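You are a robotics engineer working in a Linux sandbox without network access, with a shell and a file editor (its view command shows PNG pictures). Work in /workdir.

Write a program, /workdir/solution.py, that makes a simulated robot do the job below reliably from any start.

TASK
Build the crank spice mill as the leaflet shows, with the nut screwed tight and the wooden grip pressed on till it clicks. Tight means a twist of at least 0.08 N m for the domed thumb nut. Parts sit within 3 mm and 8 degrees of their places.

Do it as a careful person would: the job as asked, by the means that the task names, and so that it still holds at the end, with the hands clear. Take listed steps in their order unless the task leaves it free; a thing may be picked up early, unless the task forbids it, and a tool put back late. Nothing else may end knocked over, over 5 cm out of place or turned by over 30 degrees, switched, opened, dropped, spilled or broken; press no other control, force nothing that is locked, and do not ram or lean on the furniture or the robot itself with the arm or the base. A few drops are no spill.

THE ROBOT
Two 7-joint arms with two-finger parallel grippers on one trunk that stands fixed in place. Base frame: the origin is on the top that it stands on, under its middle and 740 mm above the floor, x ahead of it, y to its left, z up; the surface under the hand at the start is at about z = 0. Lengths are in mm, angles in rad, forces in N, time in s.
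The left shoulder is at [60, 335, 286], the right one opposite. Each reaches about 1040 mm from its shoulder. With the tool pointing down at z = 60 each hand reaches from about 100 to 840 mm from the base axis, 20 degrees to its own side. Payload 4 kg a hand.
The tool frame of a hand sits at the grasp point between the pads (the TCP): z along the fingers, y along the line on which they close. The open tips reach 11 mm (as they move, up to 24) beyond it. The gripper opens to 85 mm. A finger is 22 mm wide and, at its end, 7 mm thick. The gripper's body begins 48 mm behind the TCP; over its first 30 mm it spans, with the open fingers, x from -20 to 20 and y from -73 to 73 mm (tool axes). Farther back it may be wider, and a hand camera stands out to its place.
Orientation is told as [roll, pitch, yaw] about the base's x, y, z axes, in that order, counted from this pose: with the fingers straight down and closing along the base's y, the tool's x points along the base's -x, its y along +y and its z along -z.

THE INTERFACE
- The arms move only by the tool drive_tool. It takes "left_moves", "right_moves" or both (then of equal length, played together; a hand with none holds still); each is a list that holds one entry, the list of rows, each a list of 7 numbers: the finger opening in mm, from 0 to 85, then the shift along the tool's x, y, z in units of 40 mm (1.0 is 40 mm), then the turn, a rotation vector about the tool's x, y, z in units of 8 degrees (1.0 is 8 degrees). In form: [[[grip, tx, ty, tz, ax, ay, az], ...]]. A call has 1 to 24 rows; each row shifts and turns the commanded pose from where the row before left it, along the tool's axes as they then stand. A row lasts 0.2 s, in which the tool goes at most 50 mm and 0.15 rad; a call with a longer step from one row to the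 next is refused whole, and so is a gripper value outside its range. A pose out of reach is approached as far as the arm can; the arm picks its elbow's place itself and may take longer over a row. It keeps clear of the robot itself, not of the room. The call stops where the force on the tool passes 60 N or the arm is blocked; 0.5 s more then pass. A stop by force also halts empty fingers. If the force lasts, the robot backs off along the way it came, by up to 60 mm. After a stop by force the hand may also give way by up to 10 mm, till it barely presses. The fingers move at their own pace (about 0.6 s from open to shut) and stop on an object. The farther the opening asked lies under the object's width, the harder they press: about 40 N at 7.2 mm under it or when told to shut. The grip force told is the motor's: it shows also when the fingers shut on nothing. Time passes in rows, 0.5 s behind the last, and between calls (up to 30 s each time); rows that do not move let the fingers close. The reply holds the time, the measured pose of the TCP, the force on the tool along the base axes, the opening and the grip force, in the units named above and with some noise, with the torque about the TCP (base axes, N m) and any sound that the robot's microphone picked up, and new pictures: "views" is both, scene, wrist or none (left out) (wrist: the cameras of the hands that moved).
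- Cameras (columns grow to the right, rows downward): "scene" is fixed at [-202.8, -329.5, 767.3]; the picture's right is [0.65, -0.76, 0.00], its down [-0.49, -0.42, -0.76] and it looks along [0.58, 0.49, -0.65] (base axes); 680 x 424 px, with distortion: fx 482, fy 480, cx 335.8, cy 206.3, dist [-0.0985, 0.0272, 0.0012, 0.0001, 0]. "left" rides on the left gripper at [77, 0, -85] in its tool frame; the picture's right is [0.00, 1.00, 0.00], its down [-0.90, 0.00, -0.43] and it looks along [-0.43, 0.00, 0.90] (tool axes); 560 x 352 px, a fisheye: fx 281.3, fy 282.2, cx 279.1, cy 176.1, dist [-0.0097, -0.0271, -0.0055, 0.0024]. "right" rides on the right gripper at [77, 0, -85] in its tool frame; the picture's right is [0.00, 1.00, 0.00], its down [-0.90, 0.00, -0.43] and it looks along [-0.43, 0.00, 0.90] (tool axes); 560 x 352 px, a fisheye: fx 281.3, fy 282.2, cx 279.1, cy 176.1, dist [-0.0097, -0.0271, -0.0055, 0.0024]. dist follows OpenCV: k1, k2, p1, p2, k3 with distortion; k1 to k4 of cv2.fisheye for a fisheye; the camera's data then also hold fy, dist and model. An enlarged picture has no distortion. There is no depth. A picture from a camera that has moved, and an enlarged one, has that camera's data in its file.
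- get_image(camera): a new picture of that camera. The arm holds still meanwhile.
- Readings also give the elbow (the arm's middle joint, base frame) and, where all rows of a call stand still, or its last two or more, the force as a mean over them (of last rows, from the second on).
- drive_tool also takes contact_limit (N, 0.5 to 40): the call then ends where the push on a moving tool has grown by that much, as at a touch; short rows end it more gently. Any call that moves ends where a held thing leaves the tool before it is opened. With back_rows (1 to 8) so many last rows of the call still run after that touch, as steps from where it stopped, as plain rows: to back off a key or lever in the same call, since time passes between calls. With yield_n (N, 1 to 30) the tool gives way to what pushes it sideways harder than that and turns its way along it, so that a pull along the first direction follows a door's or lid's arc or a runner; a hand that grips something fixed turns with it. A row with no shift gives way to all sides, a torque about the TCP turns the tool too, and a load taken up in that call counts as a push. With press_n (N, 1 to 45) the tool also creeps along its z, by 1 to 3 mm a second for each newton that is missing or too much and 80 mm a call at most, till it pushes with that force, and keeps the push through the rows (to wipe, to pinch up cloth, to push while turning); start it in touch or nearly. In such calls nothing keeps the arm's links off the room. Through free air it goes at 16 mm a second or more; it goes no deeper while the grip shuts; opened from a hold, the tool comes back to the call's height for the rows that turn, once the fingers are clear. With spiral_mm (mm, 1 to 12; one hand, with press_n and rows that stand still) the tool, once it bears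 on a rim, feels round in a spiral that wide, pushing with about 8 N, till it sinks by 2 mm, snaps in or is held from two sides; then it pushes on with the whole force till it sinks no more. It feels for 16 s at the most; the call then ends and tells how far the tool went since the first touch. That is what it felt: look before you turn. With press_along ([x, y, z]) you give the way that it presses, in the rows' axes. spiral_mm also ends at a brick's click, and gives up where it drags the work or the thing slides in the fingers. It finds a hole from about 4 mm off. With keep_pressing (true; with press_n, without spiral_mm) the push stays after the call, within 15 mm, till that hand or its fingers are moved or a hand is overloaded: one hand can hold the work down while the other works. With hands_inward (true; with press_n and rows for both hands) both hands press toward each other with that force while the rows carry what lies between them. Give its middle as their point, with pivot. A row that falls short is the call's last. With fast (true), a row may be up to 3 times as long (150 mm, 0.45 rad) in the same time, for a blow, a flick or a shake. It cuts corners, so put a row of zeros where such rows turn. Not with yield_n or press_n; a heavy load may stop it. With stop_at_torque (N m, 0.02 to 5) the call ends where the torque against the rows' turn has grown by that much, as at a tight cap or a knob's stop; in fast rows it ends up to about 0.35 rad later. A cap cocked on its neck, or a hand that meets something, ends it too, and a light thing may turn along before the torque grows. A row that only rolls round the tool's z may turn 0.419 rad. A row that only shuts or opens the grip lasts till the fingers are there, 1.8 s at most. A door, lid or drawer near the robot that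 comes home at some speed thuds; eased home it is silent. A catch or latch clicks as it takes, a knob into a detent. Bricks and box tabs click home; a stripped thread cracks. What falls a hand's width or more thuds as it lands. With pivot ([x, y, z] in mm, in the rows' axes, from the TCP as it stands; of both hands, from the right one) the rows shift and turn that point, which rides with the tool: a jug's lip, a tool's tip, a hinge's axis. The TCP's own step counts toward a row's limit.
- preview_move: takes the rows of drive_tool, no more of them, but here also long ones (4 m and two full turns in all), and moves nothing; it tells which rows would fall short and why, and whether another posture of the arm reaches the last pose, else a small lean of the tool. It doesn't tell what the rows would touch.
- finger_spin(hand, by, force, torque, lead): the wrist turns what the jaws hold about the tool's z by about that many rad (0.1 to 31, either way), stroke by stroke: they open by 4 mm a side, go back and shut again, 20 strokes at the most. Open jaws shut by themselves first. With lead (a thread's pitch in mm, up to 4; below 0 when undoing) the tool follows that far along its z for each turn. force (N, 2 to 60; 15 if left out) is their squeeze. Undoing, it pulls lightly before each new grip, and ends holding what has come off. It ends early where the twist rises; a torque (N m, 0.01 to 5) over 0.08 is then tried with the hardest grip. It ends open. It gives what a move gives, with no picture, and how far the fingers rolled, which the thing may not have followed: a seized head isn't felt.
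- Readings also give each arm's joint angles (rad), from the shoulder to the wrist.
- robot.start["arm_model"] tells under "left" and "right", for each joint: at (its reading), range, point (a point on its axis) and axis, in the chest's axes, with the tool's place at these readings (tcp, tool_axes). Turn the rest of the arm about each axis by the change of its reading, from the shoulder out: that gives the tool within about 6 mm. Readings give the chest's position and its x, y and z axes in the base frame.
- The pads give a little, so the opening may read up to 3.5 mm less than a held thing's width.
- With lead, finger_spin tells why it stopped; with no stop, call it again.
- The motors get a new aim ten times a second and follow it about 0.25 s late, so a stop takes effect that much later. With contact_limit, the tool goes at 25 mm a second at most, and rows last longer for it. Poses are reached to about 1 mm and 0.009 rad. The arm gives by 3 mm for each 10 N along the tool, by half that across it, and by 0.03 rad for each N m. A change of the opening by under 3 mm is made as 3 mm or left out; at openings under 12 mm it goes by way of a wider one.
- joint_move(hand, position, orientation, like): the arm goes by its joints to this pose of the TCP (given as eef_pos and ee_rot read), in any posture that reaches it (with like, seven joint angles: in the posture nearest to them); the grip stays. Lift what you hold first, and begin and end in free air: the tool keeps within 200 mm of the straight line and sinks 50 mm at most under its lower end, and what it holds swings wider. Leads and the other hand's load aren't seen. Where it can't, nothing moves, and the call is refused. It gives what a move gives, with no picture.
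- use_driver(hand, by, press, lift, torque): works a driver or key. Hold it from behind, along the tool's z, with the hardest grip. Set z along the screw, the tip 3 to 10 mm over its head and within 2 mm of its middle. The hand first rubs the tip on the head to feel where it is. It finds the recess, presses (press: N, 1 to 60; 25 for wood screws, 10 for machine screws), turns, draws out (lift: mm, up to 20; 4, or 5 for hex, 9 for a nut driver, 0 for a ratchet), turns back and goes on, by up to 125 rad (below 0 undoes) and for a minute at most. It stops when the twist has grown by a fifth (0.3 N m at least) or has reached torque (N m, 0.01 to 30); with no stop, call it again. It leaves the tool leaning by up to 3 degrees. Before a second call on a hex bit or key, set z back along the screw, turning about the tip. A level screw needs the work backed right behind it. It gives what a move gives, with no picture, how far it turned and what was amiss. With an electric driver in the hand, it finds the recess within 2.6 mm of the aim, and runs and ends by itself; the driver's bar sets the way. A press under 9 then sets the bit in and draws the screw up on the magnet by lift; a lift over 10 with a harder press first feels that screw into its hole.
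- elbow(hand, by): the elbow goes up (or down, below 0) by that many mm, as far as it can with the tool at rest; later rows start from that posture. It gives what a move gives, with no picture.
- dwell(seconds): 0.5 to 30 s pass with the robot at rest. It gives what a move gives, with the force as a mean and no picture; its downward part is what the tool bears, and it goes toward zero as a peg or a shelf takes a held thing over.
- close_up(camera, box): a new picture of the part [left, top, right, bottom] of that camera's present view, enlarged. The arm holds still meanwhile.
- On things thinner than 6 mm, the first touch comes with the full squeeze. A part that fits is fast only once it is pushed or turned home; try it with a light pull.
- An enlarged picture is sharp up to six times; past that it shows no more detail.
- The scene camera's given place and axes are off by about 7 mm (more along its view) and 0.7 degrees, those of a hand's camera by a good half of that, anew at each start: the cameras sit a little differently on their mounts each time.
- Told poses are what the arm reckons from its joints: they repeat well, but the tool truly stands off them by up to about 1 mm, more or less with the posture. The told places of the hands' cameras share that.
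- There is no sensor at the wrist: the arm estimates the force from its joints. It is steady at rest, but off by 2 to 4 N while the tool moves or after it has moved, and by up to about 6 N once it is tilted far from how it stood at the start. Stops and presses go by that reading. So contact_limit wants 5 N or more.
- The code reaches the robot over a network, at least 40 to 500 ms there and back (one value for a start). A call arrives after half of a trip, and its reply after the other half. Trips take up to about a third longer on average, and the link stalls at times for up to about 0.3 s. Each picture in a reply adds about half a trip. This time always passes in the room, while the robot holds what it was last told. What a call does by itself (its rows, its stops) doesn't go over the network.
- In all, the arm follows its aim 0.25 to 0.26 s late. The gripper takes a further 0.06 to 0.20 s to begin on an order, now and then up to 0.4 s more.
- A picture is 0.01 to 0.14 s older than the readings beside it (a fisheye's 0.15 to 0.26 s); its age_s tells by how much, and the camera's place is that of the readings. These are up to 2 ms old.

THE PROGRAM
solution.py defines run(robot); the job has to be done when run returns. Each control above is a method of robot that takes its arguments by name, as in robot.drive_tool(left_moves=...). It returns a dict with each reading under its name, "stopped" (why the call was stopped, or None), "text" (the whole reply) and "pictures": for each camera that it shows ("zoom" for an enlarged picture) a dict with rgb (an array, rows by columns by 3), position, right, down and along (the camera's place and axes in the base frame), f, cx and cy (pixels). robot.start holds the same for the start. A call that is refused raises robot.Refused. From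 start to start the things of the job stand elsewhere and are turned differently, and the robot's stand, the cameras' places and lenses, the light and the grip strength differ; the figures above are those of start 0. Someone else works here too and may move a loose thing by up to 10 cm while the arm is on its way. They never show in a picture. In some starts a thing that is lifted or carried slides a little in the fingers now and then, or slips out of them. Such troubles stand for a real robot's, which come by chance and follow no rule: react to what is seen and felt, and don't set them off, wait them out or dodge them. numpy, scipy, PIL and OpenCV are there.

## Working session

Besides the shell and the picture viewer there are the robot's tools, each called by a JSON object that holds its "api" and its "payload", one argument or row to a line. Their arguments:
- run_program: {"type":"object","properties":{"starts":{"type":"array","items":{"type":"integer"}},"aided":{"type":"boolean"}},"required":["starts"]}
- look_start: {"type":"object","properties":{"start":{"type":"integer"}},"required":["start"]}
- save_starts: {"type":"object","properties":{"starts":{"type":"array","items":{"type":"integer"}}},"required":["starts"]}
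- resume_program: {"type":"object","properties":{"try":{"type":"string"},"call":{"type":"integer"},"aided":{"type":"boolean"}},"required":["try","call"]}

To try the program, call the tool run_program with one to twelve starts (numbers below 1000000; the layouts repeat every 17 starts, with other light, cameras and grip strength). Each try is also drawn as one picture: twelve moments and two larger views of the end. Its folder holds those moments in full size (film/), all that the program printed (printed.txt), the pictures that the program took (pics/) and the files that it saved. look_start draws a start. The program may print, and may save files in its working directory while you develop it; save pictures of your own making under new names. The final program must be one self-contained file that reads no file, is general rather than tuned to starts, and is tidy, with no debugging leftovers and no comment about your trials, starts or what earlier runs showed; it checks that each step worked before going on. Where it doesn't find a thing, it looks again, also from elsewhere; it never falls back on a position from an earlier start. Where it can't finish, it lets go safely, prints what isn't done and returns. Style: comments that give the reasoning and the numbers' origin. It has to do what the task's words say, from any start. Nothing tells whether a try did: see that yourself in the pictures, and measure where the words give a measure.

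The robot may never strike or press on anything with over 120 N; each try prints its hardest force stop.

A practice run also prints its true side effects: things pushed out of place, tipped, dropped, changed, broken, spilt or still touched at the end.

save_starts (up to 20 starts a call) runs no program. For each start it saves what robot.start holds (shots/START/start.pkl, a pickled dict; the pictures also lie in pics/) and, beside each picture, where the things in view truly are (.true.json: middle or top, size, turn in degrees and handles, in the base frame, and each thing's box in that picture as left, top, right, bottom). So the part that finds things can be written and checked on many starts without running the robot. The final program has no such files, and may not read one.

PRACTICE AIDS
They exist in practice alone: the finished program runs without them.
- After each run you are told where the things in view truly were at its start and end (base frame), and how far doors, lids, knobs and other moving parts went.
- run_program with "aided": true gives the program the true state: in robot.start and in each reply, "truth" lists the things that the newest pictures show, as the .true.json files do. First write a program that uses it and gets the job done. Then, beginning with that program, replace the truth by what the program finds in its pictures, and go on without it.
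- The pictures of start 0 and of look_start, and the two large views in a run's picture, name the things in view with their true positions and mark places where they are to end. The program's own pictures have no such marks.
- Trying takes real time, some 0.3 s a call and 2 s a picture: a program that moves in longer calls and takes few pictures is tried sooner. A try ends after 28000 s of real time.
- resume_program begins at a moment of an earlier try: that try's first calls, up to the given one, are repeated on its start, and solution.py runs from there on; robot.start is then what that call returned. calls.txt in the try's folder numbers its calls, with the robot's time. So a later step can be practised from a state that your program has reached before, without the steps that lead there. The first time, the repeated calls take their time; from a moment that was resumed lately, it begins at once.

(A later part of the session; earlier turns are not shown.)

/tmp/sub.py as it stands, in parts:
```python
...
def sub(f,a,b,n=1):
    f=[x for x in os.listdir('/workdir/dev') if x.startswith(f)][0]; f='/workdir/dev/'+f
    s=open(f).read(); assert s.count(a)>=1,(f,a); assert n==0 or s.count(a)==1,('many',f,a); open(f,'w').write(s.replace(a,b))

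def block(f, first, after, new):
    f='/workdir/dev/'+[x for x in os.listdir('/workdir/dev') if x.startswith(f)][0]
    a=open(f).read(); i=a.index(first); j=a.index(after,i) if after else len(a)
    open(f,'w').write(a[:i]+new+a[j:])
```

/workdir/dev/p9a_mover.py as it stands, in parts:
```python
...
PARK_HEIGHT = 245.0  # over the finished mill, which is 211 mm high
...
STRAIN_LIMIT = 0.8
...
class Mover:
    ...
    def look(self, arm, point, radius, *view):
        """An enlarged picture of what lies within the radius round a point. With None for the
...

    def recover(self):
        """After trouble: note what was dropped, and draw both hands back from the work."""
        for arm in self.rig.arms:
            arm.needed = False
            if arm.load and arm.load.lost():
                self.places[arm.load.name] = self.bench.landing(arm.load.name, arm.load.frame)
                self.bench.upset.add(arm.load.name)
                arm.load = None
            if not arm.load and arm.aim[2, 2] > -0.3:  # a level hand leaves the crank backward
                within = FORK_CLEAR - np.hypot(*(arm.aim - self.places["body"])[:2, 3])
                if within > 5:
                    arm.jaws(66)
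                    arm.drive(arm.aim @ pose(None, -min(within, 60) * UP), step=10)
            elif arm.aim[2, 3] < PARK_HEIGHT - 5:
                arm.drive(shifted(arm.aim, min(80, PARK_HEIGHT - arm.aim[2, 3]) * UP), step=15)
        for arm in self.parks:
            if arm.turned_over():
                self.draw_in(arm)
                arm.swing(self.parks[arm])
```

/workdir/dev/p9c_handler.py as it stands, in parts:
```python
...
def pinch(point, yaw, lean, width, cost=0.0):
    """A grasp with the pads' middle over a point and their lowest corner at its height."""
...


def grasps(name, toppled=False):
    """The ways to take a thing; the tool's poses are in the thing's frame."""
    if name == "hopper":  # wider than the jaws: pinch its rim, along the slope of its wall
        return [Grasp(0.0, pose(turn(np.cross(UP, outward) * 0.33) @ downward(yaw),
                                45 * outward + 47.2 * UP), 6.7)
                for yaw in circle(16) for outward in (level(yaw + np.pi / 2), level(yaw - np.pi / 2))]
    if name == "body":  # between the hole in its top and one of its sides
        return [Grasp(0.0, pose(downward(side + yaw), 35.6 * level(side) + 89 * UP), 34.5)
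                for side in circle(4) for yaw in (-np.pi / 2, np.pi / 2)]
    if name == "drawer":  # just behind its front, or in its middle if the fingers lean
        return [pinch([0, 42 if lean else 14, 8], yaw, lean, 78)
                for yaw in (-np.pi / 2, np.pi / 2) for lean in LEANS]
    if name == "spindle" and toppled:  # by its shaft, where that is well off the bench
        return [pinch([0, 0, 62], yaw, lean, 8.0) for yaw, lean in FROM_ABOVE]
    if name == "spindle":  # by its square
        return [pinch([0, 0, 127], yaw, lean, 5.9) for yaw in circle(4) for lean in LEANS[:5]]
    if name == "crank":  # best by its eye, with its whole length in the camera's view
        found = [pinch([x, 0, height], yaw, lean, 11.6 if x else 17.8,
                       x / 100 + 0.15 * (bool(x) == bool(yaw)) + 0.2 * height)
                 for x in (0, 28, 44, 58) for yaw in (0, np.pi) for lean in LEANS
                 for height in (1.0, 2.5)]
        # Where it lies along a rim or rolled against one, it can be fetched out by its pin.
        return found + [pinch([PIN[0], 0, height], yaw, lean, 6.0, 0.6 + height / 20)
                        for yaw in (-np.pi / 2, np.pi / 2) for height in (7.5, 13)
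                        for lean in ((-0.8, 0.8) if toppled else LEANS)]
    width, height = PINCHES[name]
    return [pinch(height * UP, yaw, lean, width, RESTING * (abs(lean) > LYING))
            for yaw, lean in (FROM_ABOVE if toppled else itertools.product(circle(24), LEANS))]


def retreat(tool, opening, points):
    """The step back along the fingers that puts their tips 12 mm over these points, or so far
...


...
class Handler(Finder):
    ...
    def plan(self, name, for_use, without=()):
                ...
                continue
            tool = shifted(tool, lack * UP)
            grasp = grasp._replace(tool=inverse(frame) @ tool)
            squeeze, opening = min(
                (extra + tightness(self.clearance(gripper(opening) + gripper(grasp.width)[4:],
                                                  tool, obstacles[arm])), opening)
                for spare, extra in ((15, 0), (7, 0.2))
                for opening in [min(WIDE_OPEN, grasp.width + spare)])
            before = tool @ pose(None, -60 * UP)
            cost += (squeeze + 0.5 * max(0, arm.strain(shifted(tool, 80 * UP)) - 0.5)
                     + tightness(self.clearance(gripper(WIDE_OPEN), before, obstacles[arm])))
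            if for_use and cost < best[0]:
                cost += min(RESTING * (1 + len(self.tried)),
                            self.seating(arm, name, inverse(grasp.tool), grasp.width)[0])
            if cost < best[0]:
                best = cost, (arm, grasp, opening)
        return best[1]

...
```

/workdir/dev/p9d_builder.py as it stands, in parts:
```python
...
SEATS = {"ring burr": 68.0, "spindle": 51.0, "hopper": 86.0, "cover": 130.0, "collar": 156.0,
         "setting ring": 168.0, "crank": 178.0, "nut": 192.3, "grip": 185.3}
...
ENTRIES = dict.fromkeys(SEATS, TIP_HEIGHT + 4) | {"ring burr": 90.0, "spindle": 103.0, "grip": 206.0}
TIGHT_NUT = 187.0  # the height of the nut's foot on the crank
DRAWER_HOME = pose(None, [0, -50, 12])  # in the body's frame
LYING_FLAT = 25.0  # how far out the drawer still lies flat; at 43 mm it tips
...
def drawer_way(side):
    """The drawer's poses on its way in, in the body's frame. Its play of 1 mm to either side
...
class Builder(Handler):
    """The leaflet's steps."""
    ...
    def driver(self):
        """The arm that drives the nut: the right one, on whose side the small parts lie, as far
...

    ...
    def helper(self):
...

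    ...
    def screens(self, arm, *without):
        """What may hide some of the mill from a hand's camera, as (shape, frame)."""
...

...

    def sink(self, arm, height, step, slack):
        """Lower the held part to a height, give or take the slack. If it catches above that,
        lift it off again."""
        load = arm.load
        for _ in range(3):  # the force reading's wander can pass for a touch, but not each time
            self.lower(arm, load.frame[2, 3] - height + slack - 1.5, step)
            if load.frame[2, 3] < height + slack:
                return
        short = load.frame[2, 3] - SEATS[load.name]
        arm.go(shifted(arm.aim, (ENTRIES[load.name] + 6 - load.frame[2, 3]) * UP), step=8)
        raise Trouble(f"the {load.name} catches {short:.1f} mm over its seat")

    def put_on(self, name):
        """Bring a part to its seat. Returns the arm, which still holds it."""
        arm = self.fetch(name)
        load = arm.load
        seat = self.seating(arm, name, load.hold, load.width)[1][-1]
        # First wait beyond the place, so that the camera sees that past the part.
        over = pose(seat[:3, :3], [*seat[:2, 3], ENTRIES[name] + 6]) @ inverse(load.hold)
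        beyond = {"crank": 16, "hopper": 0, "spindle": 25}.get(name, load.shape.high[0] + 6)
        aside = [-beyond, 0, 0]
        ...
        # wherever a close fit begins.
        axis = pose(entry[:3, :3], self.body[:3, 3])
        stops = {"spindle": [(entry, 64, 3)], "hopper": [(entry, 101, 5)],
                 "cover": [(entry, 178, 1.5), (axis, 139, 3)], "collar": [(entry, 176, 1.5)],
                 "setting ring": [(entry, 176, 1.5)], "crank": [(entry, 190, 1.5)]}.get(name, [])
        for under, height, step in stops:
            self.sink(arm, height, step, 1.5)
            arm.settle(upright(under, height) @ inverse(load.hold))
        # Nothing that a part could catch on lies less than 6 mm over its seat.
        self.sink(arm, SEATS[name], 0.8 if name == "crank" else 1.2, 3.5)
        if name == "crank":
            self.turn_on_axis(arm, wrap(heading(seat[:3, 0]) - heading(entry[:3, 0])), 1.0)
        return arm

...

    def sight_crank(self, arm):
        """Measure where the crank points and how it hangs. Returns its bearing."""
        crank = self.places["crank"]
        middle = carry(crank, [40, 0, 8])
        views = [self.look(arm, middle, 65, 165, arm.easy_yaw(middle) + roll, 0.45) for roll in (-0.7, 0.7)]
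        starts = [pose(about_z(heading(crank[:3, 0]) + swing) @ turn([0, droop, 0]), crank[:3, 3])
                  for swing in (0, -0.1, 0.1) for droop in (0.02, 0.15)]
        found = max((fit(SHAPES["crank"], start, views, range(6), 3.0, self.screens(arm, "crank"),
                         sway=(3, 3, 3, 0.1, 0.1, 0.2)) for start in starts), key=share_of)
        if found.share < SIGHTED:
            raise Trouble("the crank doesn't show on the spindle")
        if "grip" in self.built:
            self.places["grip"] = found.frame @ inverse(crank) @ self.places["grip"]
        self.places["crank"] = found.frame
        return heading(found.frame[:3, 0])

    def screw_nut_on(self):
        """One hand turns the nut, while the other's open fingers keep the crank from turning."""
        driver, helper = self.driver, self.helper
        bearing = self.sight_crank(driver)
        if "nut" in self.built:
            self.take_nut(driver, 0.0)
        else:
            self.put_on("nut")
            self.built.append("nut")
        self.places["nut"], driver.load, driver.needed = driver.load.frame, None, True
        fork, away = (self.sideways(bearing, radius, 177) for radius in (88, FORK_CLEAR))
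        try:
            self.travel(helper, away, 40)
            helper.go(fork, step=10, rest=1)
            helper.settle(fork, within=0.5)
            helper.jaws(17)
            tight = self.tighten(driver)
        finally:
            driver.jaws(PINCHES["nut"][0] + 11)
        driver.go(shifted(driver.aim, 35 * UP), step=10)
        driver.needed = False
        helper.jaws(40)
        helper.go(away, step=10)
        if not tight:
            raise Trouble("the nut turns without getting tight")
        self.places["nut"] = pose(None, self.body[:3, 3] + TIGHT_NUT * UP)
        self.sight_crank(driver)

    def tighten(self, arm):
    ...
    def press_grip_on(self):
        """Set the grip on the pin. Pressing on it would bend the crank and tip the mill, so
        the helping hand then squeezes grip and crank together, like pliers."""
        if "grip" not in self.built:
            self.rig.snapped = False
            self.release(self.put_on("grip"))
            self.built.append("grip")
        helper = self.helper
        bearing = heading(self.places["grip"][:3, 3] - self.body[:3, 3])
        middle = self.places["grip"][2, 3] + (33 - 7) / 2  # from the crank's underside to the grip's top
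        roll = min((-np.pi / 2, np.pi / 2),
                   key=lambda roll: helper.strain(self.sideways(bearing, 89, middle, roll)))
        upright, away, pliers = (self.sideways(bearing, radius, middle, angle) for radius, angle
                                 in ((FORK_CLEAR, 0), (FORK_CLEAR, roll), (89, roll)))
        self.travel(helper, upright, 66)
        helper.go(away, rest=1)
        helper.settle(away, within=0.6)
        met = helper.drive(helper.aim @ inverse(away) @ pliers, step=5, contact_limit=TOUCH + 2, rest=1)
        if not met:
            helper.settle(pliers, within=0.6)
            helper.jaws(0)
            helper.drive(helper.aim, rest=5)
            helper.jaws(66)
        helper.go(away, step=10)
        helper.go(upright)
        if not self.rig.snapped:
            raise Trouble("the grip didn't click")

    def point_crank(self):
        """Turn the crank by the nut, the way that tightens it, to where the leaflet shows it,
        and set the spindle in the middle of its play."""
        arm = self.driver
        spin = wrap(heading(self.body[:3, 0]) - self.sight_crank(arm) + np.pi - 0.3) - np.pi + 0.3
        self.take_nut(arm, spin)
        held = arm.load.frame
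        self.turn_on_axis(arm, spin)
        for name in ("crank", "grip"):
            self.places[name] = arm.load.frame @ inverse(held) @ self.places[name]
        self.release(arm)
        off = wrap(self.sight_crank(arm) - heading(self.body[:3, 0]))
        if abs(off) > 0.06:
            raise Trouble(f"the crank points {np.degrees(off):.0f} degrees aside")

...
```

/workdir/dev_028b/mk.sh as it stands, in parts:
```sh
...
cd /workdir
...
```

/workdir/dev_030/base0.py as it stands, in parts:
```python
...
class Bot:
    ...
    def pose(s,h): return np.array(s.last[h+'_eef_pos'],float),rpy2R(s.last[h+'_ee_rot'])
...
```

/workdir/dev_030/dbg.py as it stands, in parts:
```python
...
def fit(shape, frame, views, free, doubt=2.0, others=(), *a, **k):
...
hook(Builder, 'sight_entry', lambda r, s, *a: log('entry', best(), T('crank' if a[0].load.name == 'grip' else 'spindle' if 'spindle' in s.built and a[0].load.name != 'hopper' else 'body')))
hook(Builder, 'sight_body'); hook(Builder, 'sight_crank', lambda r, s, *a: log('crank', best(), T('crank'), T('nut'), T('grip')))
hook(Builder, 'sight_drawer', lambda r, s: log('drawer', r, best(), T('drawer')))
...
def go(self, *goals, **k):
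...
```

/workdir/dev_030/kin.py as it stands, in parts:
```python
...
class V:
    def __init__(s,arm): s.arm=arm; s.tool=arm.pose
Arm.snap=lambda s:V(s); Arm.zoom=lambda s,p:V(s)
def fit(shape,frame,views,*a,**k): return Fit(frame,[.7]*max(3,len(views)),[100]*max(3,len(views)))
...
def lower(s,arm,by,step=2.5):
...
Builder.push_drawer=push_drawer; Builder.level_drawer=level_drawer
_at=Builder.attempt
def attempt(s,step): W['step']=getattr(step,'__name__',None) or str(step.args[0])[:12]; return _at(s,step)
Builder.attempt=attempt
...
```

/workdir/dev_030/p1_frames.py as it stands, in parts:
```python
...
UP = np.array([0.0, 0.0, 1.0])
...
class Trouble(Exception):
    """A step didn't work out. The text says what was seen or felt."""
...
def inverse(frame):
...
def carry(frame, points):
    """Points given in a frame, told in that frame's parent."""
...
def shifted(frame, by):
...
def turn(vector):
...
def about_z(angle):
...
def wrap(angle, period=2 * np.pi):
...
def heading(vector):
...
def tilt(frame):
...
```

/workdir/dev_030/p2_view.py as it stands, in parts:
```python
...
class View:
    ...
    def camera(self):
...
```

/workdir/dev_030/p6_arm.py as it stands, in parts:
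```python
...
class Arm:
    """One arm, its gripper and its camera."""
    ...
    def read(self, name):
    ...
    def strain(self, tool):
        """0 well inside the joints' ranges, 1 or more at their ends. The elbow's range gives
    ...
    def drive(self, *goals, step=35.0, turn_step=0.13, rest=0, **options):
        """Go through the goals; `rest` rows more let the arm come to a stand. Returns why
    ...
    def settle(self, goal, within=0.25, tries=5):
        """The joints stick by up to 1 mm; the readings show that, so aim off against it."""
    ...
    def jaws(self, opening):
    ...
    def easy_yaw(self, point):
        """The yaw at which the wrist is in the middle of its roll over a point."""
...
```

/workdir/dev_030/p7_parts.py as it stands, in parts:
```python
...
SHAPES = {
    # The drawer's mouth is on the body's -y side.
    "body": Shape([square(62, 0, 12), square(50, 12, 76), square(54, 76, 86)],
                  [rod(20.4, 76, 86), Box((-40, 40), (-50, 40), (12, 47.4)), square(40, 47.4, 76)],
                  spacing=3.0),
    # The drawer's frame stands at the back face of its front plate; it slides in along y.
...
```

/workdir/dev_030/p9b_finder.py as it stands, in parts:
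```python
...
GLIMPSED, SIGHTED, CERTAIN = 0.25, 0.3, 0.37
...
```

```bash
cd /workdir; pkill -f kin.py; python3 - <<'EOF'
exec(open('/tmp/sub.py').read())
sub('p9c', '''            before = tool @ pose(None, -60 * UP)
''', '''            before = tool @ retreat(tool, opening, carry(frame, SHAPES[name].cloud))
''')
sub('p9c', '''    if name == "drawer":  # just behind its front, or in its middle if the fingers lean
        return [pinch([0, 42 if lean else 14, 8], yaw, lean, 78)
                for yaw in (-np.pi / 2, np.pi / 2) for lean in LEANS]
''', '''    if name == "drawer":  # just behind its front, as it goes in, or else where it balances
        return [pinch([0, y, 8], yaw, lean, 78, 0.1 * (y < 42))
                for lean in LEANS for y in (14, 28, 42) for yaw in (-np.pi / 2, np.pi / 2)]
''')
sub('p9d', '''        if name == "drawer":
            ways = [[self.body @ stop for stop in drawer_way(side)] for side in (-1, 1)]
        else:
            if name == "nut" and (arm is not self.driver or tilt(hold) < np.pi - 0.06):
                return np.inf, None
            if name == "crank" and abs(hold[1, 1]) < np.cos(0.09):  # held by its pin, or askew
                return np.inf, None
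''', '''        if np.pi - tilt(hold) > MOST_LEAN.get(name, 0.55):
            return np.inf, None
        if name == "drawer":
            if carry(inverse(hold), 0 * UP)[1] > 20:  # the fingers would stop it too far out
                return np.inf, None
            ways = [[self.body @ stop for stop in drawer_way(side)] for side in (-1, 1)]
        else:
            if name == "nut" and arm is not self.driver:
                return np.inf, None
            if name == "crank" and abs(hold[1, 1]) < np.cos(0.09):  # held by its pin, or askew
                return np.inf, None
''')
sub('p9d', '''TIGHT_NUT = 187.0  # the height of the nut's foot on the crank
''', '''TIGHT_CRANK, TIGHT_NUT = 178.8, 187.0  # the heights of their feet once the nut is tight
# How far the fingers may lean on a part that is put in its place. Past 0.55 rad the camera
# looks nearly level, and tells too little of the distance; a toppled spindle leaves no choice.
MOST_LEAN = {"nut": 0.06, "drawer": 0.12, "spindle": np.pi}
''')
sub('p9a', '''            elif arm.aim[2, 3] < PARK_HEIGHT - 5:
                arm.drive(shifted(arm.aim, min(80, PARK_HEIGHT - arm.aim[2, 3]) * UP), step=15)
''', '''            else:
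                higher = [shifted(arm.aim, rise * UP) for rise in (80, 60, 40, 20)]
                for tool in higher:
                    if tool[2, 3] < PARK_HEIGHT + 20 and arm.strain(tool) < STRAIN_LIMIT:
                        arm.drive(tool, step=15)
                        break
''')
block('p9d', '    def sink(self, arm', '    def put_on', '''    def sink(self, arm, height, step, slack, pushes=3):
        """Lower the held part to a height, give or take the slack. A part that has met a
        chamfer slides in at a further push; if it stays caught, lift it off again."""
        load = arm.load
        for _ in range(pushes):
            self.lower(arm, load.frame[2, 3] - height + slack - 1.5, step)
            if load.frame[2, 3] < height + slack:
                return
        short = load.frame[2, 3] - SEATS[load.name]
        arm.go(shifted(arm.aim, (ENTRIES[load.name] + 6 - load.frame[2, 3]) * UP), step=8)
        raise Trouble(f"the {load.name} catches {short:.1f} mm over its seat")

''')
sub('p9d', '''        # Nothing that a part could catch on lies less than 6 mm over its seat.
        self.sink(arm, SEATS[name], 0.8 if name == "crank" else 1.2, 3.5)
''', '''        if name == "grip":  # on the pin's tip it would bend the crank down by 9 mm at each push
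            self.sink(arm, SEATS[name] - 1, 1.2, 2.0, pushes=1)
        else:  # nothing that a part could catch on lies less than 5 mm over its seat
            self.sink(arm, SEATS[name], 0.8 if name == "crank" else 1.2, 3.5)
''')
block('p9d', '    def sight_crank(self, arm)', '    def screw_nut_on', '''    def sight_crank(self, tight):
        """Measure where the crank points and how it hangs. Returns its bearing."""
        arm = self.helper if self.driver.load else self.driver
        crank = self.places["crank"]
        # It turns freely, so a wider look follows if it isn't where it was.
        for radius, swings in ((65, (0, -0.1, 0.1)), (100, np.arange(-0.8, 0.81, 0.1))):
            middle = carry(crank, [105 - radius, 0, 8])
            views = [self.look(arm, middle, radius, 100 + radius, arm.easy_yaw(middle) + roll, 0.45)
                     for roll in (-0.7, 0.7)]
            starts = [pose(about_z(heading(crank[:3, 0]) + swing) @ turn([0, droop, 0]), crank[:3, 3])
                      for swing in swings for droop in (0.02, 0.15)]
            found = max((fit(SHAPES["crank"], start, views, range(6), 3.0, self.screens(arm, "crank"),
                             sway=(3, 3, 3, 0.1, 0.1, 0.2)) for start in starts), key=share_of)
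            if found.share >= SIGHTED:
                break
        else:
            raise Trouble("the crank doesn't show on the spindle")
        frame = found.frame
        if tight:  # the pictures tell its distance to 1 mm only; the nut fixes its height better
            sight = np.mean([view.camera[:3, 3] for view in views], axis=0) - middle
            frame = shifted(frame, sight / sight[2] * (TIGHT_CRANK - frame[2, 3]))
        if "grip" in self.built:
            self.places["grip"] = frame @ inverse(crank) @ self.places["grip"]
        self.places["crank"] = frame
        return heading(frame[:3, 0])

''')
sub('p9d', 'bearing = self.sight_crank(driver)', 'bearing = self.sight_crank(tight=False)')
sub('p9d', '''TIGHT_NUT * UP)
        self.sight_crank(driver)
''', '''TIGHT_NUT * UP)
''')
sub('p9d', '''        if "grip" not in self.built:
            self.rig.snapped = False
''', '''        self.sight_crank(tight=True)
        if "grip" not in self.built:
            self.rig.snapped = False
''')
sub('p9d', '''        if not met:
            helper.settle(pliers, within=0.6)
            helper.jaws(0)
            helper.drive(helper.aim, rest=5)
            helper.jaws(66)
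        helper.go(away, step=10)
        helper.go(upright)
''', '''        squeezed = helper.width
        if not met:
            helper.settle(pliers, within=0.6)
            helper.jaws(0)
            helper.drive(helper.aim, rest=5)
            squeezed = helper.width
            helper.jaws(66)
        helper.go(away, step=10)
        helper.go(upright)
        if squeezed < 32:  # crank and grip are 39 mm high together, crank and pin 24
            self.built.remove("grip")
            self.bench.upset.add("grip")
            raise Trouble("the grip is not on its pin")
''')
sub('p9d', 'self.sight_crank(arm) + np.pi - 0.3) - np.pi + 0.3', 'bearing + np.pi - 0.3) - np.pi + 0.3')
sub('p9d', '''        arm = self.driver
        spin =''', '''        arm, bearing = self.driver, self.sight_crank(tight=True)
        spin =''')
sub('p9d', 'off = wrap(self.sight_crank(arm) -', 'off = wrap(self.sight_crank(tight=True) -')
EOF
sed -i "s/hook(Builder, 'sight_crank', lambda r, s, \*a:/hook(Builder, 'sight_crank', lambda r, s, *a, **k:/" dev/dbg.py
sh dev/mk.sh; grep -h pliers runs/030_*/log.txt | cut -c1-90; export OMP_NUM_THREADS=1;  (python3 dev/kin.py 5 7 2 11 0 1 3 4 6 > /tmp/ka.txt 2>&1 &); (python3 dev/kin.py 8 14 15 16 9 10 12 13 > /tmp/kb.txt 2>&1 &) ; sleep 420; cat /tmp/ka.txt /tmp/kb.txt | cut -c1-170
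```

```text
[564 v115 1254s] pliers 39.1 [-0.8  1.6 -2.9] [399.4 -11.4 195.2][ -90.2    0.  -177.1]
[571 v117 1290s] pliers 39.3 [-3.2  2.9 -3. ] [396.3 -40.2 196.1][ -90.    -0.3 -176.8]
[644 v134 1547s] pliers 39.3 [-1.7 -1.6 -2.9] [404.1 184.7 195.7][-90.1   0.3 179.6]
[619 v122 1393s] pliers 39.0 [ 0.8 -2.5 -0.6] [401.3  81.7 196.3][-90.2   0.1  -2. ]
[587 v116 1264s] pliers 24.8 [4.2 2.2 0.5] [406.5  -1.1 201.3][-90.2  -0.2 177.5]
[600 v116 1287s] pliers 24.8 [4.8 2.7 2.8] [406.4  -1.3 201. ][-90.6  -0.1 177.3]
[615 v116 1312s] pliers 24.8 [ 4.7  1.6 -0.7] [406.7  -0.9 200.3][-90.4   0.2 177.2]
[627 v116 1334s] pliers 24.8 [4.3 2.  0.3] [406.7  -1.3 200.7][-90.3   0.1 177.3]
[640 v116 1357s] pliers 24.8 [2.9 1.7 1.9] [406.7  -1.1 200.4][-90.6  -0.2 177.6]
[639 v135 1318s] pliers 39.1 [-0.1  4.6  2. ] [392.1 180.9 196.3][-90.    0.1 179.3]
[562 v113 1319s] pliers 39.2 [ 2.8 -0.1 -0.6] [413.7 -20.1 196.7][-90.2   0.2 172.3]
Traceback (most recent call last):
  File "/workdir/dev/kin.py", line 101, in <module>
    for s in sys.argv[1:]: dry(int(s))
                           ~~~^^^^^^^^
  File "/workdir/dev/kin.py", line 98, in dry
    undone=b.build(); b.finish(not undone)
  File "/workdir/dev/p9d_builder.py", line 535, in build
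    while undone and self.attempt(steps[undone[0]]):
                     ~~~~~~~~~~~~^^^^^^^^^^^^^^^^^^
  File "/workdir/dev/kin.py", line 73, in attempt
    def attempt(s,step): W['step']=getattr(step,'__name__',None) or str(step.args[0])[:12]; return _at(s,step)
                                                                                                   ~~~^^^^^^^^
  File "/workdir/dev/p9d_builder.py", line 520, in attempt
    step()
    ~~~~^^
  File "/workdir/dev/p9d_builder.py", line 461, in press_grip_on
    self.sight_crank(tight=True)
    ~~~~~~~~~~~~~~~~^^^^^^^^^^^^
  File "/workdir/dev/p9d_builder.py", line 404, in sight_crank
    sight = np.mean([view.camera[:3, 3] for view in views], axis=0) - middle
                     ^^^^^^^^^^^
AttributeError: 'V' object has no attribute 'camera'
Traceback (most recent call last):
  File "/workdir/dev/kin.py", line 101, in <module>
    for s in sys.argv[1:]: dry(int(s))
                           ~~~^^^^^^^^
  File "/workdir/dev/kin.py", line 98, in dry
    undone=b.build(); b.finish(not undone)
  File "/workdir/dev/p9d_builder.py", line 535, in build
    while undone and self.attempt(steps[undone[0]]):
                     ~~~~~~~~~~~~^^^^^^^^^^^^^^^^^^
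  File "/workdir/dev/kin.py", line 73, in attempt
    def attempt(s,step): W['step']=getattr(step,'__name__',None) or str(step.args[0])[:12]; return _at(s,step)
                                                                                                   ~~~^^^^^^^^
  File "/workdir/dev/p9d_builder.py", line 520, in attempt
    step()
    ~~~~^^
  File "/workdir/dev/p9d_builder.py", line 461, in press_grip_on
    self.sight_crank(tight=True)
    ~~~~~~~~~~~~~~~~^^^^^^^^^^^^
  File "/workdir/dev/p9d_builder.py", line 404, in sight_crank
    sight = np.mean([view.camera[:3, 3] for view in views], axis=0) - middle
                     ^^^^^^^^^^^
AttributeError: 'V' object has no attribute 'camera'
```

```bash
cd /workdir; python3 - <<'EOF'
s=open('dev/kin.py').read()
s=s.replace("s.arm=arm; s.tool=arm.pose\n","s.arm=arm; s.tool=arm.pose; s.camera=arm.pose@arm.mount\n")
s=s.replace("_at=Builder.attempt\n","""_j=Arm.jaws
def jaws(s,o):
    pl=o==0 and sys._getframe(1).f_code.co_name=='press_grip_on'
    if pl: s.rig.robot.stop[s.side]=39
    elif o==66: s.rig.robot.stop[s.side]=0
    _j(s,o)
Arm.jaws=jaws
_at=Builder.attempt
""")
open('dev/kin.py','w').write(s)
EOF
export OMP_NUM_THREADS=1;  (python3 dev/kin.py 5 7 2 11 0 1 3 4 6 > /tmp/ka.txt 2>&1 &); (python3 dev/kin.py 8 14 15 16 9 10 12 13 > /tmp/kb.txt 2>&1 &) ; sleep 560; cat /tmp/ka.txt /tmp/kb.txt | cut -c1-170
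```

```text
5 OK 73s calls 303 t 781 worst (0.73, 'left', 'survey', [267.0, 162.0, 209.0], [-0.6, 0.1, 0.0, 2.2, 0.1, 1.0, 1.1], 360) 
     body:l draw:l0.6 draw:r ring:l0.4 spin:l hopp:l cove:r coll:r sett:r cran:r cran:r nut:l grip:l0.4 nut:l
7 OK 80s calls 302 t 782 worst (0.68, 'left', 'crank', [445.0, -47.0, 243.0], [-0.8, 0.9, 0.0, 0.7, -0.0, 1.9, 1.0], 690) 
     body:l draw:l0.6 draw:l ring:l0.7 ring:l spin:l hopp:l cove:r coll:r sett:r cran:l nut:r grip:r0.4 nut:r
2 OK 71s calls 284 t 739 worst (0.59, 'left', 'survey', [371.0, 297.0, 250.0], [-0.1, 0.1, 0.0, 2.0, 0.0, 1.1, 0.0], 416) 
     draw:l ring:r spin:l hopp:l cove:r coll:r sett:r cran:r cran:r nut:r grip:r0.4 nut:r
11 OK 75s calls 322 t 852 worst (0.79, 'right', 'press_grip_on', [161.0, -236.0, 36.0], [0.5, 0.6, 0.0, 2.5, -0.2, 0.5, -0.0], 267) 
     body:l draw:l0.6 draw:r ring:l0.4 spin:l hopp:l cove:l coll:r sett:r cran:r0.7 cran:l nut:r grip:r0.5 nut:r
0 OK 79s calls 289 t 745 worst (0.56, 'left', 'survey', [281.0, 268.0, 277.0], [-0.3, 0.1, 0.0, 1.9, 0.0, 1.4, 0.0], 431) 
     body:l draw:l draw:r ring:l spin:l hopp:l cove:l coll:l sett:r cran:r0.7 nut:l grip:l nut:l
1 OK 76s calls 312 t 841 worst (0.59, 'left', 'survey', [371.0, 300.0, 250.0], [-0.1, 0.1, 0.0, 2.0, 0.0, 1.1, 0.0], 416) 
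     body:l draw:r ring:l spin:l hopp:l cove:r0.4 coll:r sett:r cran:r0.4 cran:l nut:r grip:r0.4 nut:r
3 OK 73s calls 285 t 738 worst (0.73, 'right', 'press_grip_on', [212.0, -342.0, 258.0], [-0.0, 0.1, 0.0, 2.1, 0.0, 1.5, 0.0], 382) 
     body:l draw:l ring:l spin:l hopp:l cove:r coll:r sett:r cran:r nut:r grip:r0.4 nut:r
8 OK 64s calls 300 t 787 worst (0.61, 'left', 'slide_drawer_in', [293.0, 402.0, 164.0], [0.3, 0.1, 0.0, 2.3, -0.0, 0.7, -0.2], 308) 
     body:l draw:l draw:r ring:l0.4 spin:l hopp:l cove:r coll:l sett:r cran:r0.5 nut:l grip:l nut:l
14 OK 71s calls 296 t 777 worst (0.76, 'right', 'crank', [359.0, -430.0, 252.0], [-0.2, 0.0, 0.0, 2.0, 0.2, 1.0, 0.1], 402) 
     body:l draw:r ring:r spin:l hopp:l cove:r coll:r sett:r cran:r nut:r grip:r0.6 grip:r nut:r
15 OK 58s calls 297 t 783 worst (0.6, 'right', 'survey', [372.0, -314.0, 250.0], [0.1, 0.1, 0.0, 2.0, 0.0, 1.1, 0.4], 416) 
     body:l draw:r ring:l0.4 spin:l hopp:l cove:r coll:r cran:r0.5 sett:l cran:l nut:r grip:l nut:r
16 OK 59s calls 286 t 772 worst (0.84, 'right', 'collar', [275.0, -347.0, 242.0], [0.2, 0.0, 0.0, 2.1, 0.2, 1.2, 0.6], 376) 
     body:l draw:r ring:l0.5 spin:l hopp:l cove:r0.4 coll:r sett:r cran:r nut:r grip:r0.4 nut:r
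9 OK 70s calls 277 t 741 worst (0.63, 'right', 'setting ring', [364.0, -386.0, 249.0], [-0.2, 0.1, 0.0, 2.0, -0.0, 1.1, 1.8], 413) 
     body:l draw:l ring:r spin:l hopp:l cove:r0.4 coll:r sett:r cran:r nut:r grip:r0.4 nut:r
10 OK 74s calls 297 t 797 worst (0.55, 'right', 'press_grip_on', [216.0, -412.0, 121.0], [-0.2, 0.2, 0.0, 2.4, 0.2, 0.8, 0.4], 280) 
     body:l draw:l ring:r spin:l hopp:l cove:r coll:r sett:r cran:r nut:r grip:r0.4 nut:r
12 OK 90s calls 302 t 791 worst (0.87, 'left', 'cover', [350.0, 268.0, 265.0], [-0.2, 0.0, 0.0, 2.0, -0.0, 1.1, -0.1], 414) 
     body:l draw:l0.4 draw:r ring:l spin:l hopp:l cove:l coll:l sett:l cran:l cran:l nut:l grip:r nut:l
13 OK 60s calls 294 t 774 worst (0.57, 'left', 'survey', [371.0, 285.0, 250.0], [-0.1, 0.1, 0.0, 2.0, 0.0, 1.1, 0.0], 417) 
     body:l draw:r ring:l spin:l hopp:l cove:r coll:r sett:r cran:r cran:r nut:r grip:r0.5 nut:r
```

```bash
cd /workdir; sleep 100; tail -n 4 /tmp/ka.txt | cut -c1-150; pkill -f kin.py; sh dev/mk.sh; sed -i 's/#DROPS#/DROPS = 2/' solution.py
```

```text
4 OK 63s calls 280 t 730 worst (0.62, 'left', 'hopper', [373.0, 348.0, 273.0], [-0.3, 0.1, 0.0, 2.0, -0.4, 1.2, 0.3], 421) 
     body:r draw:r ring:l0.4 spin:l hopp:l cove:r coll:r sett:r cran:r nut:r grip:r0.4 nut:r
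6 OK 72s calls 292 t 785 worst (0.59, 'left', 'survey', [371.0, 299.0, 250.0], [-0.1, 0.1, 0.0, 2.0, 0.0, 1.1, 0.0], 416) 
     body:l draw:l ring:r spin:l hopp:l cove:r0.4 coll:r sett:r cran:r nut:r grip:r0.5 nut:r
```

{"api": "run_program", "payload": {
  "starts": [73,75,77,68,72,74,78,80],
  "aided": true
}}

```text
start 73: the program ran to its end; ended at 1344 s after 714 calls; force stops 0; side effects: none; picture: runs/031_start73/film.png
truly, at the start (base frame, mm): mill body middle [291.0, 194.0, 43.0], turned -159.0 degrees; grounds drawer middle [196.0, 380.0, 24.0], turned -90.0 degrees; ring burr middle [4.0, 473.0, 15.0], turned 4.0 degrees; burr spindle middle [376.0, 380.0, 78.0], turned -90.0 degrees; brass hopper middle [306.0, 480.0, 29.0], turned -90.0 degrees; hopper cover middle [196.0, -5.0, 17.0], turned -90.0 degrees; spacer collar middle [301.0, 20.0, 10.0], turned -90.0 degrees; setting ring middle [301.0, -35.0, 9.0], turned -90.0 degrees; crank arm middle [233.0, 80.0, 14.0], turned 178.0 degrees; domed thumb nut middle [301.0, -93.0, 14.0], turned -90.0 degrees; crank grip middle [108.0, 6.0, 17.0], turned 131.0 degrees; leaflet middle [542.0, 194.0, 133.0], turned -91.0 degrees; crank tray middle [276.0, -35.0, 7.0], turned -90.0 degrees; burr tray middle [276.0, 430.0, 8.0], turned -90.0 degrees
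truly, at the end (base frame, mm): mill body middle [383.0, 135.0, 43.0], turned -78.0 degrees; grounds drawer middle [363.0, 130.0, 32.0], turned -78.0 degrees; ring burr middle [383.0, 136.0, 83.0], turned -62.0 degrees; burr spindle middle [382.0, 134.0, 125.0], turned -9.0 degrees; brass hopper middle [383.0, 135.0, 111.0], turned 111.0 degrees; hopper cover middle [382.0, 134.0, 143.0], turned 133.0 degrees; spacer collar middle [382.0, 134.0, 162.0], turned 148.0 degrees; setting ring middle [382.0, 134.0, 173.0], turned 137.0 degrees; crank arm middle [256.0, 62.0, 7.0], turned -62.0 degrees; domed thumb nut middle [301.0, -97.0, 14.0], turned -91.0 degrees; crank grip middle [108.0, 6.0, 17.0], turned 131.0 degrees; burr tray middle [276.0, 430.0, 8.0], turned -90.0 degrees; crank tray middle [277.0, -40.0, 7.0], turned -91.0 degrees
trouble: the pictures of the body don't agree
trouble: dropped on purpose
the drawer is not where it was
trouble: the drawer still stands out by 2.1 mm
trouble: the right hand fell 44 mm and 0.24 rad short (out of reach)
trouble: dropped on purpose
the crank is not where it was
trouble: no hand can get at the crank
trouble: no hand can get at the crank
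trouble: no hand can get at the crank
not done: put the crank on; screw the nut tight; press the grip on; point the crank

start 75: the program ran to its end; ended at 656 s after 315 calls; force stops 0; side effects: none; picture: runs/031_start75/film.png
truly, at the start (base frame, mm): mill body middle [397.0, 95.0, 43.0], turned -125.0 degrees; grounds drawer middle [296.0, 332.0, 24.0], turned 176.0 degrees; ring burr middle [168.0, 340.0, 15.0], turned -129.0 degrees; burr spindle middle [476.0, 280.0, 78.0], turned -90.0 degrees; brass hopper middle [406.0, 380.0, 29.0], turned -90.0 degrees; hopper cover middle [296.0, -105.0, 17.0], turned -90.0 degrees; spacer collar middle [401.0, -80.0, 10.0], turned -90.0 degrees; setting ring middle [401.0, -135.0, 9.0], turned -90.0 degrees; crank arm middle [404.0, -51.0, 20.0], turned -169.0 degrees; domed thumb nut middle [401.0, -193.0, 14.0], turned -90.0 degrees; crank grip middle [142.0, -188.0, 17.0], turned -144.0 degrees; crank tray middle [376.0, -135.0, 7.0], turned -90.0 degrees; leaflet middle [645.0, 96.0, 133.0], turned -89.0 degrees; burr tray middle [376.0, 330.0, 8.0], turned -90.0 degrees
truly, at the end (base frame, mm): 
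trouble: dropped on purpose
the ring burr is not where it was
gave up seeking

start 77: the program ran to its end; ended at 1614 s after 683 calls; force stops 0; side effects: none; picture: runs/031_start77/film.png
truly, at the start (base frame, mm): mill body middle [376.0, -83.0, 43.0], turned -9.0 degrees; grounds drawer middle [296.0, 80.0, 24.0], turned -90.0 degrees; ring burr middle [134.0, 55.0, 15.0], turned 151.0 degrees; burr spindle middle [476.0, 80.0, 78.0], turned -90.0 degrees; brass hopper middle [406.0, 180.0, 29.0], turned -90.0 degrees; hopper cover middle [257.0, -305.0, 17.0], turned -89.0 degrees; spacer collar middle [362.0, -278.0, 10.0], turned -89.0 degrees; setting ring middle [363.0, -333.0, 9.0], turned -89.0 degrees; crank arm middle [499.0, -379.0, 22.0], turned 10.0 degrees; domed thumb nut middle [364.0, -391.0, 14.0], turned -89.0 degrees; crank grip middle [249.0, -407.0, 21.0], turned -79.0 degrees; leaflet middle [636.0, -110.0, 133.0], turned -90.0 degrees; crank tray middle [338.0, -334.0, 7.0], turned -89.0 degrees; leaflet middle [634.0, -90.0, 793.0], turned -90.0 degrees; burr tray middle [376.0, 130.0, 8.0], turned -90.0 degrees
truly, at the end (base frame, mm): mill body middle [404.0, -92.0, 43.0], turned -89.0 degrees; grounds drawer middle [384.0, -93.0, 32.0], turned -89.0 degrees; ring burr middle [405.0, -93.0, 83.0], turned 76.0 degrees; burr spindle middle [404.0, -93.0, 125.0], turned 2.0 degrees; brass hopper middle [404.0, -93.0, 111.0], turned -150.0 degrees; hopper cover middle [404.0, -93.0, 143.0], turned -149.0 degrees; spacer collar middle [403.0, -93.0, 163.0], turned 35.0 degrees; setting ring middle [403.0, -93.0, 174.0], turned 32.0 degrees; crank arm middle [406.0, -132.0, 187.0], turned -87.0 degrees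; domed thumb nut middle [404.0, -93.0, 197.0], turned -69.0 degrees; crank grip middle [408.0, -173.0, 194.0], turned 162.0 degrees; crank tray middle [338.0, -334.0, 7.0], turned -89.0 degrees
trouble: dropped on purpose
the drawer is not where it was
trouble: dropped on purpose
the nut is not where it was
the mill is built

start 68: the program ran to its end; ended at 675 s after 350 calls; force stops 0; side effects: none; picture: runs/031_start68/film.png
truly, at the start (base frame, mm): mill body middle [433.0, 171.0, 43.0], turned -81.0 degrees; grounds drawer middle [266.0, 397.0, 24.0], turned -94.0 degrees; ring burr middle [274.0, 537.0, 19.0], turned 164.0 degrees; burr spindle middle [445.0, 384.0, 78.0], turned -94.0 degrees; brass hopper middle [383.0, 489.0, 29.0], turned -94.0 degrees; hopper cover middle [260.0, 6.0, 17.0], turned -94.0 degrees; spacer collar middle [367.0, 25.0, 10.0], turned -94.0 degrees; setting ring middle [363.0, -30.0, 9.0], turned -94.0 degrees; crank arm middle [490.0, -120.0, 22.0], turned -68.0 degrees; domed thumb nut middle [360.0, -88.0, 14.0], turned -94.0 degrees; crank grip middle [226.0, -95.0, 21.0], turned -46.0 degrees; burr tray middle [349.0, 441.0, 8.0], turned -94.0 degrees; crank tray middle [338.0, -29.0, 7.0], turned -94.0 degrees; leaflet middle [624.0, 164.0, 133.0], turned -90.0 degrees
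truly, at the end (base frame, mm): mill body middle [404.0, 171.0, 43.0], turned -91.0 degrees; grounds drawer middle [384.0, 170.0, 32.0], turned -91.0 degrees; ring burr middle [404.0, 170.0, 83.0], turned 89.0 degrees; burr spindle middle [437.0, 254.0, 57.0], turned -67.0 degrees; brass hopper middle [383.0, 488.0, 29.0], turned -94.0 degrees; hopper cover middle [260.0, 6.0, 17.0], turned -94.0 degrees; spacer collar middle [367.0, 25.0, 10.0], turned -94.0 degrees; setting ring middle [363.0, -30.0, 9.0], turned -94.0 degrees; crank arm middle [490.0, -120.0, 22.0], turned -68.0 degrees; domed thumb nut middle [360.0, -88.0, 14.0], turned -94.0 degrees; crank grip middle [226.0, -95.0, 21.0], turned -46.0 degrees; crank tray middle [338.0, -29.0, 7.0], turned -94.0 degrees; leaflet middle [624.0, 164.0, 133.0], turned -90.0 degrees; burr tray middle [349.0, 441.0, 8.0], turned -94.0 degrees
trouble: dropped on purpose
the spindle is not where it was
gave up seeking

start 72: the program ran to its end; ended at 1448 s after 704 calls; force stops 0; side effects: none; picture: runs/031_start72/film.png
truly, at the start (base frame, mm): mill body middle [319.0, 72.0, 43.0], turned 83.0 degrees; grounds drawer middle [258.0, 306.0, 24.0], turned -96.0 degrees; ring burr middle [225.0, 426.0, 19.0], turned 105.0 degrees; burr spindle middle [436.0, 286.0, 78.0], turned -96.0 degrees; brass hopper middle [378.0, 393.0, 29.0], turned -96.0 degrees; hopper cover middle [289.0, -94.0, 17.0], turned 61.0 degrees; spacer collar middle [401.0, -80.0, 10.0], turned -90.0 degrees; setting ring middle [401.0, -135.0, 9.0], turned -90.0 degrees; crank arm middle [473.0, -144.0, 16.0], turned 0.0 degrees; domed thumb nut middle [401.0, -193.0, 14.0], turned -90.0 degrees;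 crank grip middle [141.0, -203.0, 17.0], turned 6.0 degrees; burr tray middle [342.0, 347.0, 8.0], turned -96.0 degrees; crank tray middle [376.0, -135.0, 7.0], turned -90.0 degrees; leaflet middle [636.0, 90.0, 133.0], turned -90.0 degrees
truly, at the end (base frame, mm): mill body middle [406.0, 65.0, 43.0], turned -90.0 degrees; grounds drawer middle [386.0, 65.0, 32.0], turned -90.0 degrees; brass hopper middle [407.0, 63.0, 111.0], turned -109.0 degrees; hopper cover middle [407.0, 63.0, 143.0], turned 138.0 degrees; spacer collar middle [407.0, 63.0, 162.0], turned 28.0 degrees; setting ring middle [407.0, 63.0, 173.0], turned -59.0 degrees; crank arm middle [406.0, 103.0, 187.0], turned 91.0 degrees; domed thumb nut middle [407.0, 63.0, 202.0], turned 165.0 degrees; crank grip middle [141.0, -203.0, 17.0], turned 6.0 degrees; burr tray middle [342.0, 347.0, 8.0], turned -96.0 degrees; crank tray middle [376.0, -135.0, 7.0], turned -90.0 degrees
trouble: dropped on purpose
the drawer is not where it was
trouble: dropped on purpose
the hopper is not where it was
trouble: the nut turns without getting tight
trouble: the crank doesn't show on the spindle
trouble: the crank doesn't show on the spindle
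trouble: the crank doesn't show on the spindle
trouble: the crank doesn't show on the spindle
not done: screw the nut tight; press the grip on; point the crank

start 74: the program ran to its end; ended at 1250 s after 498 calls; force stops 0; side effects: none; picture: runs/031_start74/film.png
truly, at the start (base frame, mm): mill body middle [407.0, -102.0, 43.0], turned -171.0 degrees; grounds drawer middle [296.0, 80.0, 24.0], turned -90.0 degrees; ring burr middle [168.0, 134.0, 15.0], turned 50.0 degrees; burr spindle middle [476.0, 80.0, 78.0], turned -90.0 degrees; brass hopper middle [406.0, 180.0, 29.0], turned -90.0 degrees; hopper cover middle [255.0, -307.0, 17.0], turned -19.0 degrees; spacer collar middle [375.0, -305.0, 10.0], turned -91.0 degrees; setting ring middle [373.0, -360.0, 9.0], turned -91.0 degrees; crank arm middle [464.0, -432.0, 24.0], turned -147.0 degrees; domed thumb nut middle [372.0, -418.0, 14.0], turned -91.0 degrees; crank grip middle [232.0, -423.0, 21.0], turned 135.0 degrees; crank tray middle [348.0, -359.0, 7.0], turned -91.0 degrees; leaflet middle [646.0, -122.0, 133.0], turned -91.0 degrees; burr tray middle [376.0, 130.0, 8.0], turned -90.0 degrees; leaflet middle [634.0, -90.0, 793.0], turned -90.0 degrees
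truly, at the end (base frame, mm): mill body middle [403.0, -101.0, 43.0], turned -92.0 degrees; grounds drawer middle [383.0, -101.0, 32.0], turned -92.0 degrees; ring burr middle [403.0, -102.0, 83.0], turned -24.0 degrees; burr spindle middle [403.0, -101.0, 125.0], turned -45.0 degrees; brass hopper middle [404.0, -102.0, 111.0], turned -119.0 degrees; hopper cover middle [259.0, 80.0, 17.0], turned -126.0 degrees; spacer collar middle [375.0, -305.0, 10.0], turned -91.0 degrees; setting ring middle [373.0, -360.0, 9.0], turned -91.0 degrees; crank arm middle [464.0, -432.0, 24.0], turned -147.0 degrees; domed thumb nut middle [372.0, -418.0, 14.0], turned -91.0 degrees; crank grip middle [232.0, -423.0, 21.0], turned 135.0 degrees; crank tray middle [348.0, -359.0, 7.0], turned -91.0 degrees
trouble: dropped on purpose
the hopper is not where it was
trouble: dropped on purpose
the cover is not where it was
trouble: the jaws shut to 0.0 mm on the cover
trouble: the jaws shut to 0.0 mm on the cover
trouble: the jaws shut to 0.0 mm on the cover
trouble: the jaws shut to 0.0 mm on the cover
not done: put the cover on; put the collar on; put the setting ring on; put the crank on; screw the nut tight;

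start 78: the program ran to its end; ended at 1675 s after 730 calls; force stops 0; side effects: none; picture: runs/031_start78/film.png
truly, at the start (base frame, mm): mill body middle [411.0, -142.0, 43.0], turned 25.0 degrees; grounds drawer middle [269.0, 60.0, 24.0], turned -81.0 degrees; ring burr middle [229.0, 147.0, 19.0], turned -157.0 degrees; burr spindle middle [446.0, 88.0, 78.0], turned -81.0 degrees; brass hopper middle [361.0, 176.0, 29.0], turned -81.0 degrees; hopper cover middle [292.0, -306.0, 17.0], turned -17.0 degrees; spacer collar middle [383.0, -298.0, 10.0], turned -88.0 degrees; setting ring middle [385.0, -353.0, 9.0], turned -88.0 degrees; crank arm middle [508.0, -421.0, 24.0], turned -38.0 degrees; domed thumb nut middle [386.0, -411.0, 14.0], turned -88.0 degrees; crank grip middle [237.0, -404.0, 21.0], turned 21.0 degrees; crank tray middle [360.0, -354.0, 7.0], turned -88.0 degrees; leaflet middle [632.0, -129.0, 133.0], turned -92.0 degrees; burr tray middle [340.0, 122.0, 8.0], turned -81.0 degrees
truly, at the end (base frame, mm): mill body middle [401.0, -138.0, 43.0], turned -91.0 degrees; grounds drawer middle [381.0, -137.0, 32.0], turned -91.0 degrees; ring burr middle [401.0, -138.0, 83.0], turned 136.0 degrees; burr spindle middle [402.0, -138.0, 125.0], turned 89.0 degrees; brass hopper middle [401.0, -138.0, 111.0], turned -111.0 degrees; hopper cover middle [402.0, -138.0, 143.0], turned 32.0 degrees; setting ring middle [402.0, -139.0, 174.0], turned 21.0 degrees; crank arm middle [402.0, -178.0, 187.0], turned -91.0 degrees; domed thumb nut middle [402.0, -139.0, 197.0], turned -152.0 degrees; crank grip middle [401.0, -218.0, 194.0], turned -79.0 degrees; crank tray middle [360.0, -354.0, 7.0], turned -88.0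 degrees
trouble: the left hand fell 227 mm and 0.45 rad short (stopped in row 1 (left hand): the held thing left the t
trouble: dropped on purpose
trouble: dropped on purpose
trouble: the right hand fell 136 mm and 0.84 rad short (no reason given)
the crank is not where it was
the mill is built

start 80: the program ran to its end; ended at 1123 s after 523 calls; force stops 0; side effects: none; picture: runs/031_start80/film.png
truly, at the start (base frame, mm): mill body middle [330.0, 255.0, 43.0], turned 19.0 degrees; grounds drawer middle [236.0, 423.0, 24.0], turned -85.0 degrees; ring burr middle [203.0, 562.0, 19.0], turned 19.0 degrees; burr spindle middle [415.0, 440.0, 78.0], turned -85.0 degrees; brass hopper middle [336.0, 533.0, 29.0], turned -85.0 degrees; hopper cover middle [236.0, 68.0, 18.0], turned -119.0 degrees; spacer collar middle [351.0, 70.0, 10.0], turned -90.0 degrees; setting ring middle [351.0, 15.0, 9.0], turned -90.0 degrees; crank arm middle [364.0, 130.0, 12.0], turned 176.0 degrees; domed thumb nut middle [351.0, -43.0, 14.0], turned -90.0 degrees; crank grip middle [249.0, -61.0, 21.0], turned 171.0 degrees; crank tray middle [326.0, 15.0, 7.0], turned -90.0 degrees; leaflet middle [590.0, 204.0, 133.0], turned -90.0 degrees; burr tray middle [310.0, 480.0, 8.0], turned -85.0 degrees
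truly, at the end (base frame, mm): mill body middle [393.0, 255.0, 43.0], turned -88.0 degrees; grounds drawer middle [373.0, 254.0, 32.0], turned -88.0 degrees; burr spindle middle [393.0, 255.0, 125.0], turned -15.0 degrees; brass hopper middle [394.0, 255.0, 111.0], turned -146.0 degrees; hopper cover middle [394.0, 255.0, 143.0], turned -164.0 degrees; setting ring middle [394.0, 255.0, 173.0], turned 45.0 degrees; crank arm middle [280.0, 147.0, 8.0], turned -179.0 degrees; domed thumb nut middle [351.0, -43.0, 14.0], turned -90.0 degrees; crank grip middle [249.0, -61.0, 21.0], turned 171.0 degrees; burr tray middle [310.0, 480.0, 8.0], turned -85.0 degrees; crank tray middle [326.0, 15.0, 7.0], turned -90.0 degrees
trouble: dropped on purpose
the crank is not where it was
trouble: no hand can get at the crank
trouble: no hand can get at the crank
trouble: no hand can get at the crank
trouble: no hand can get at the crank
not done: put the crank on; screw the nut tight; press the grip on; point the crank
```

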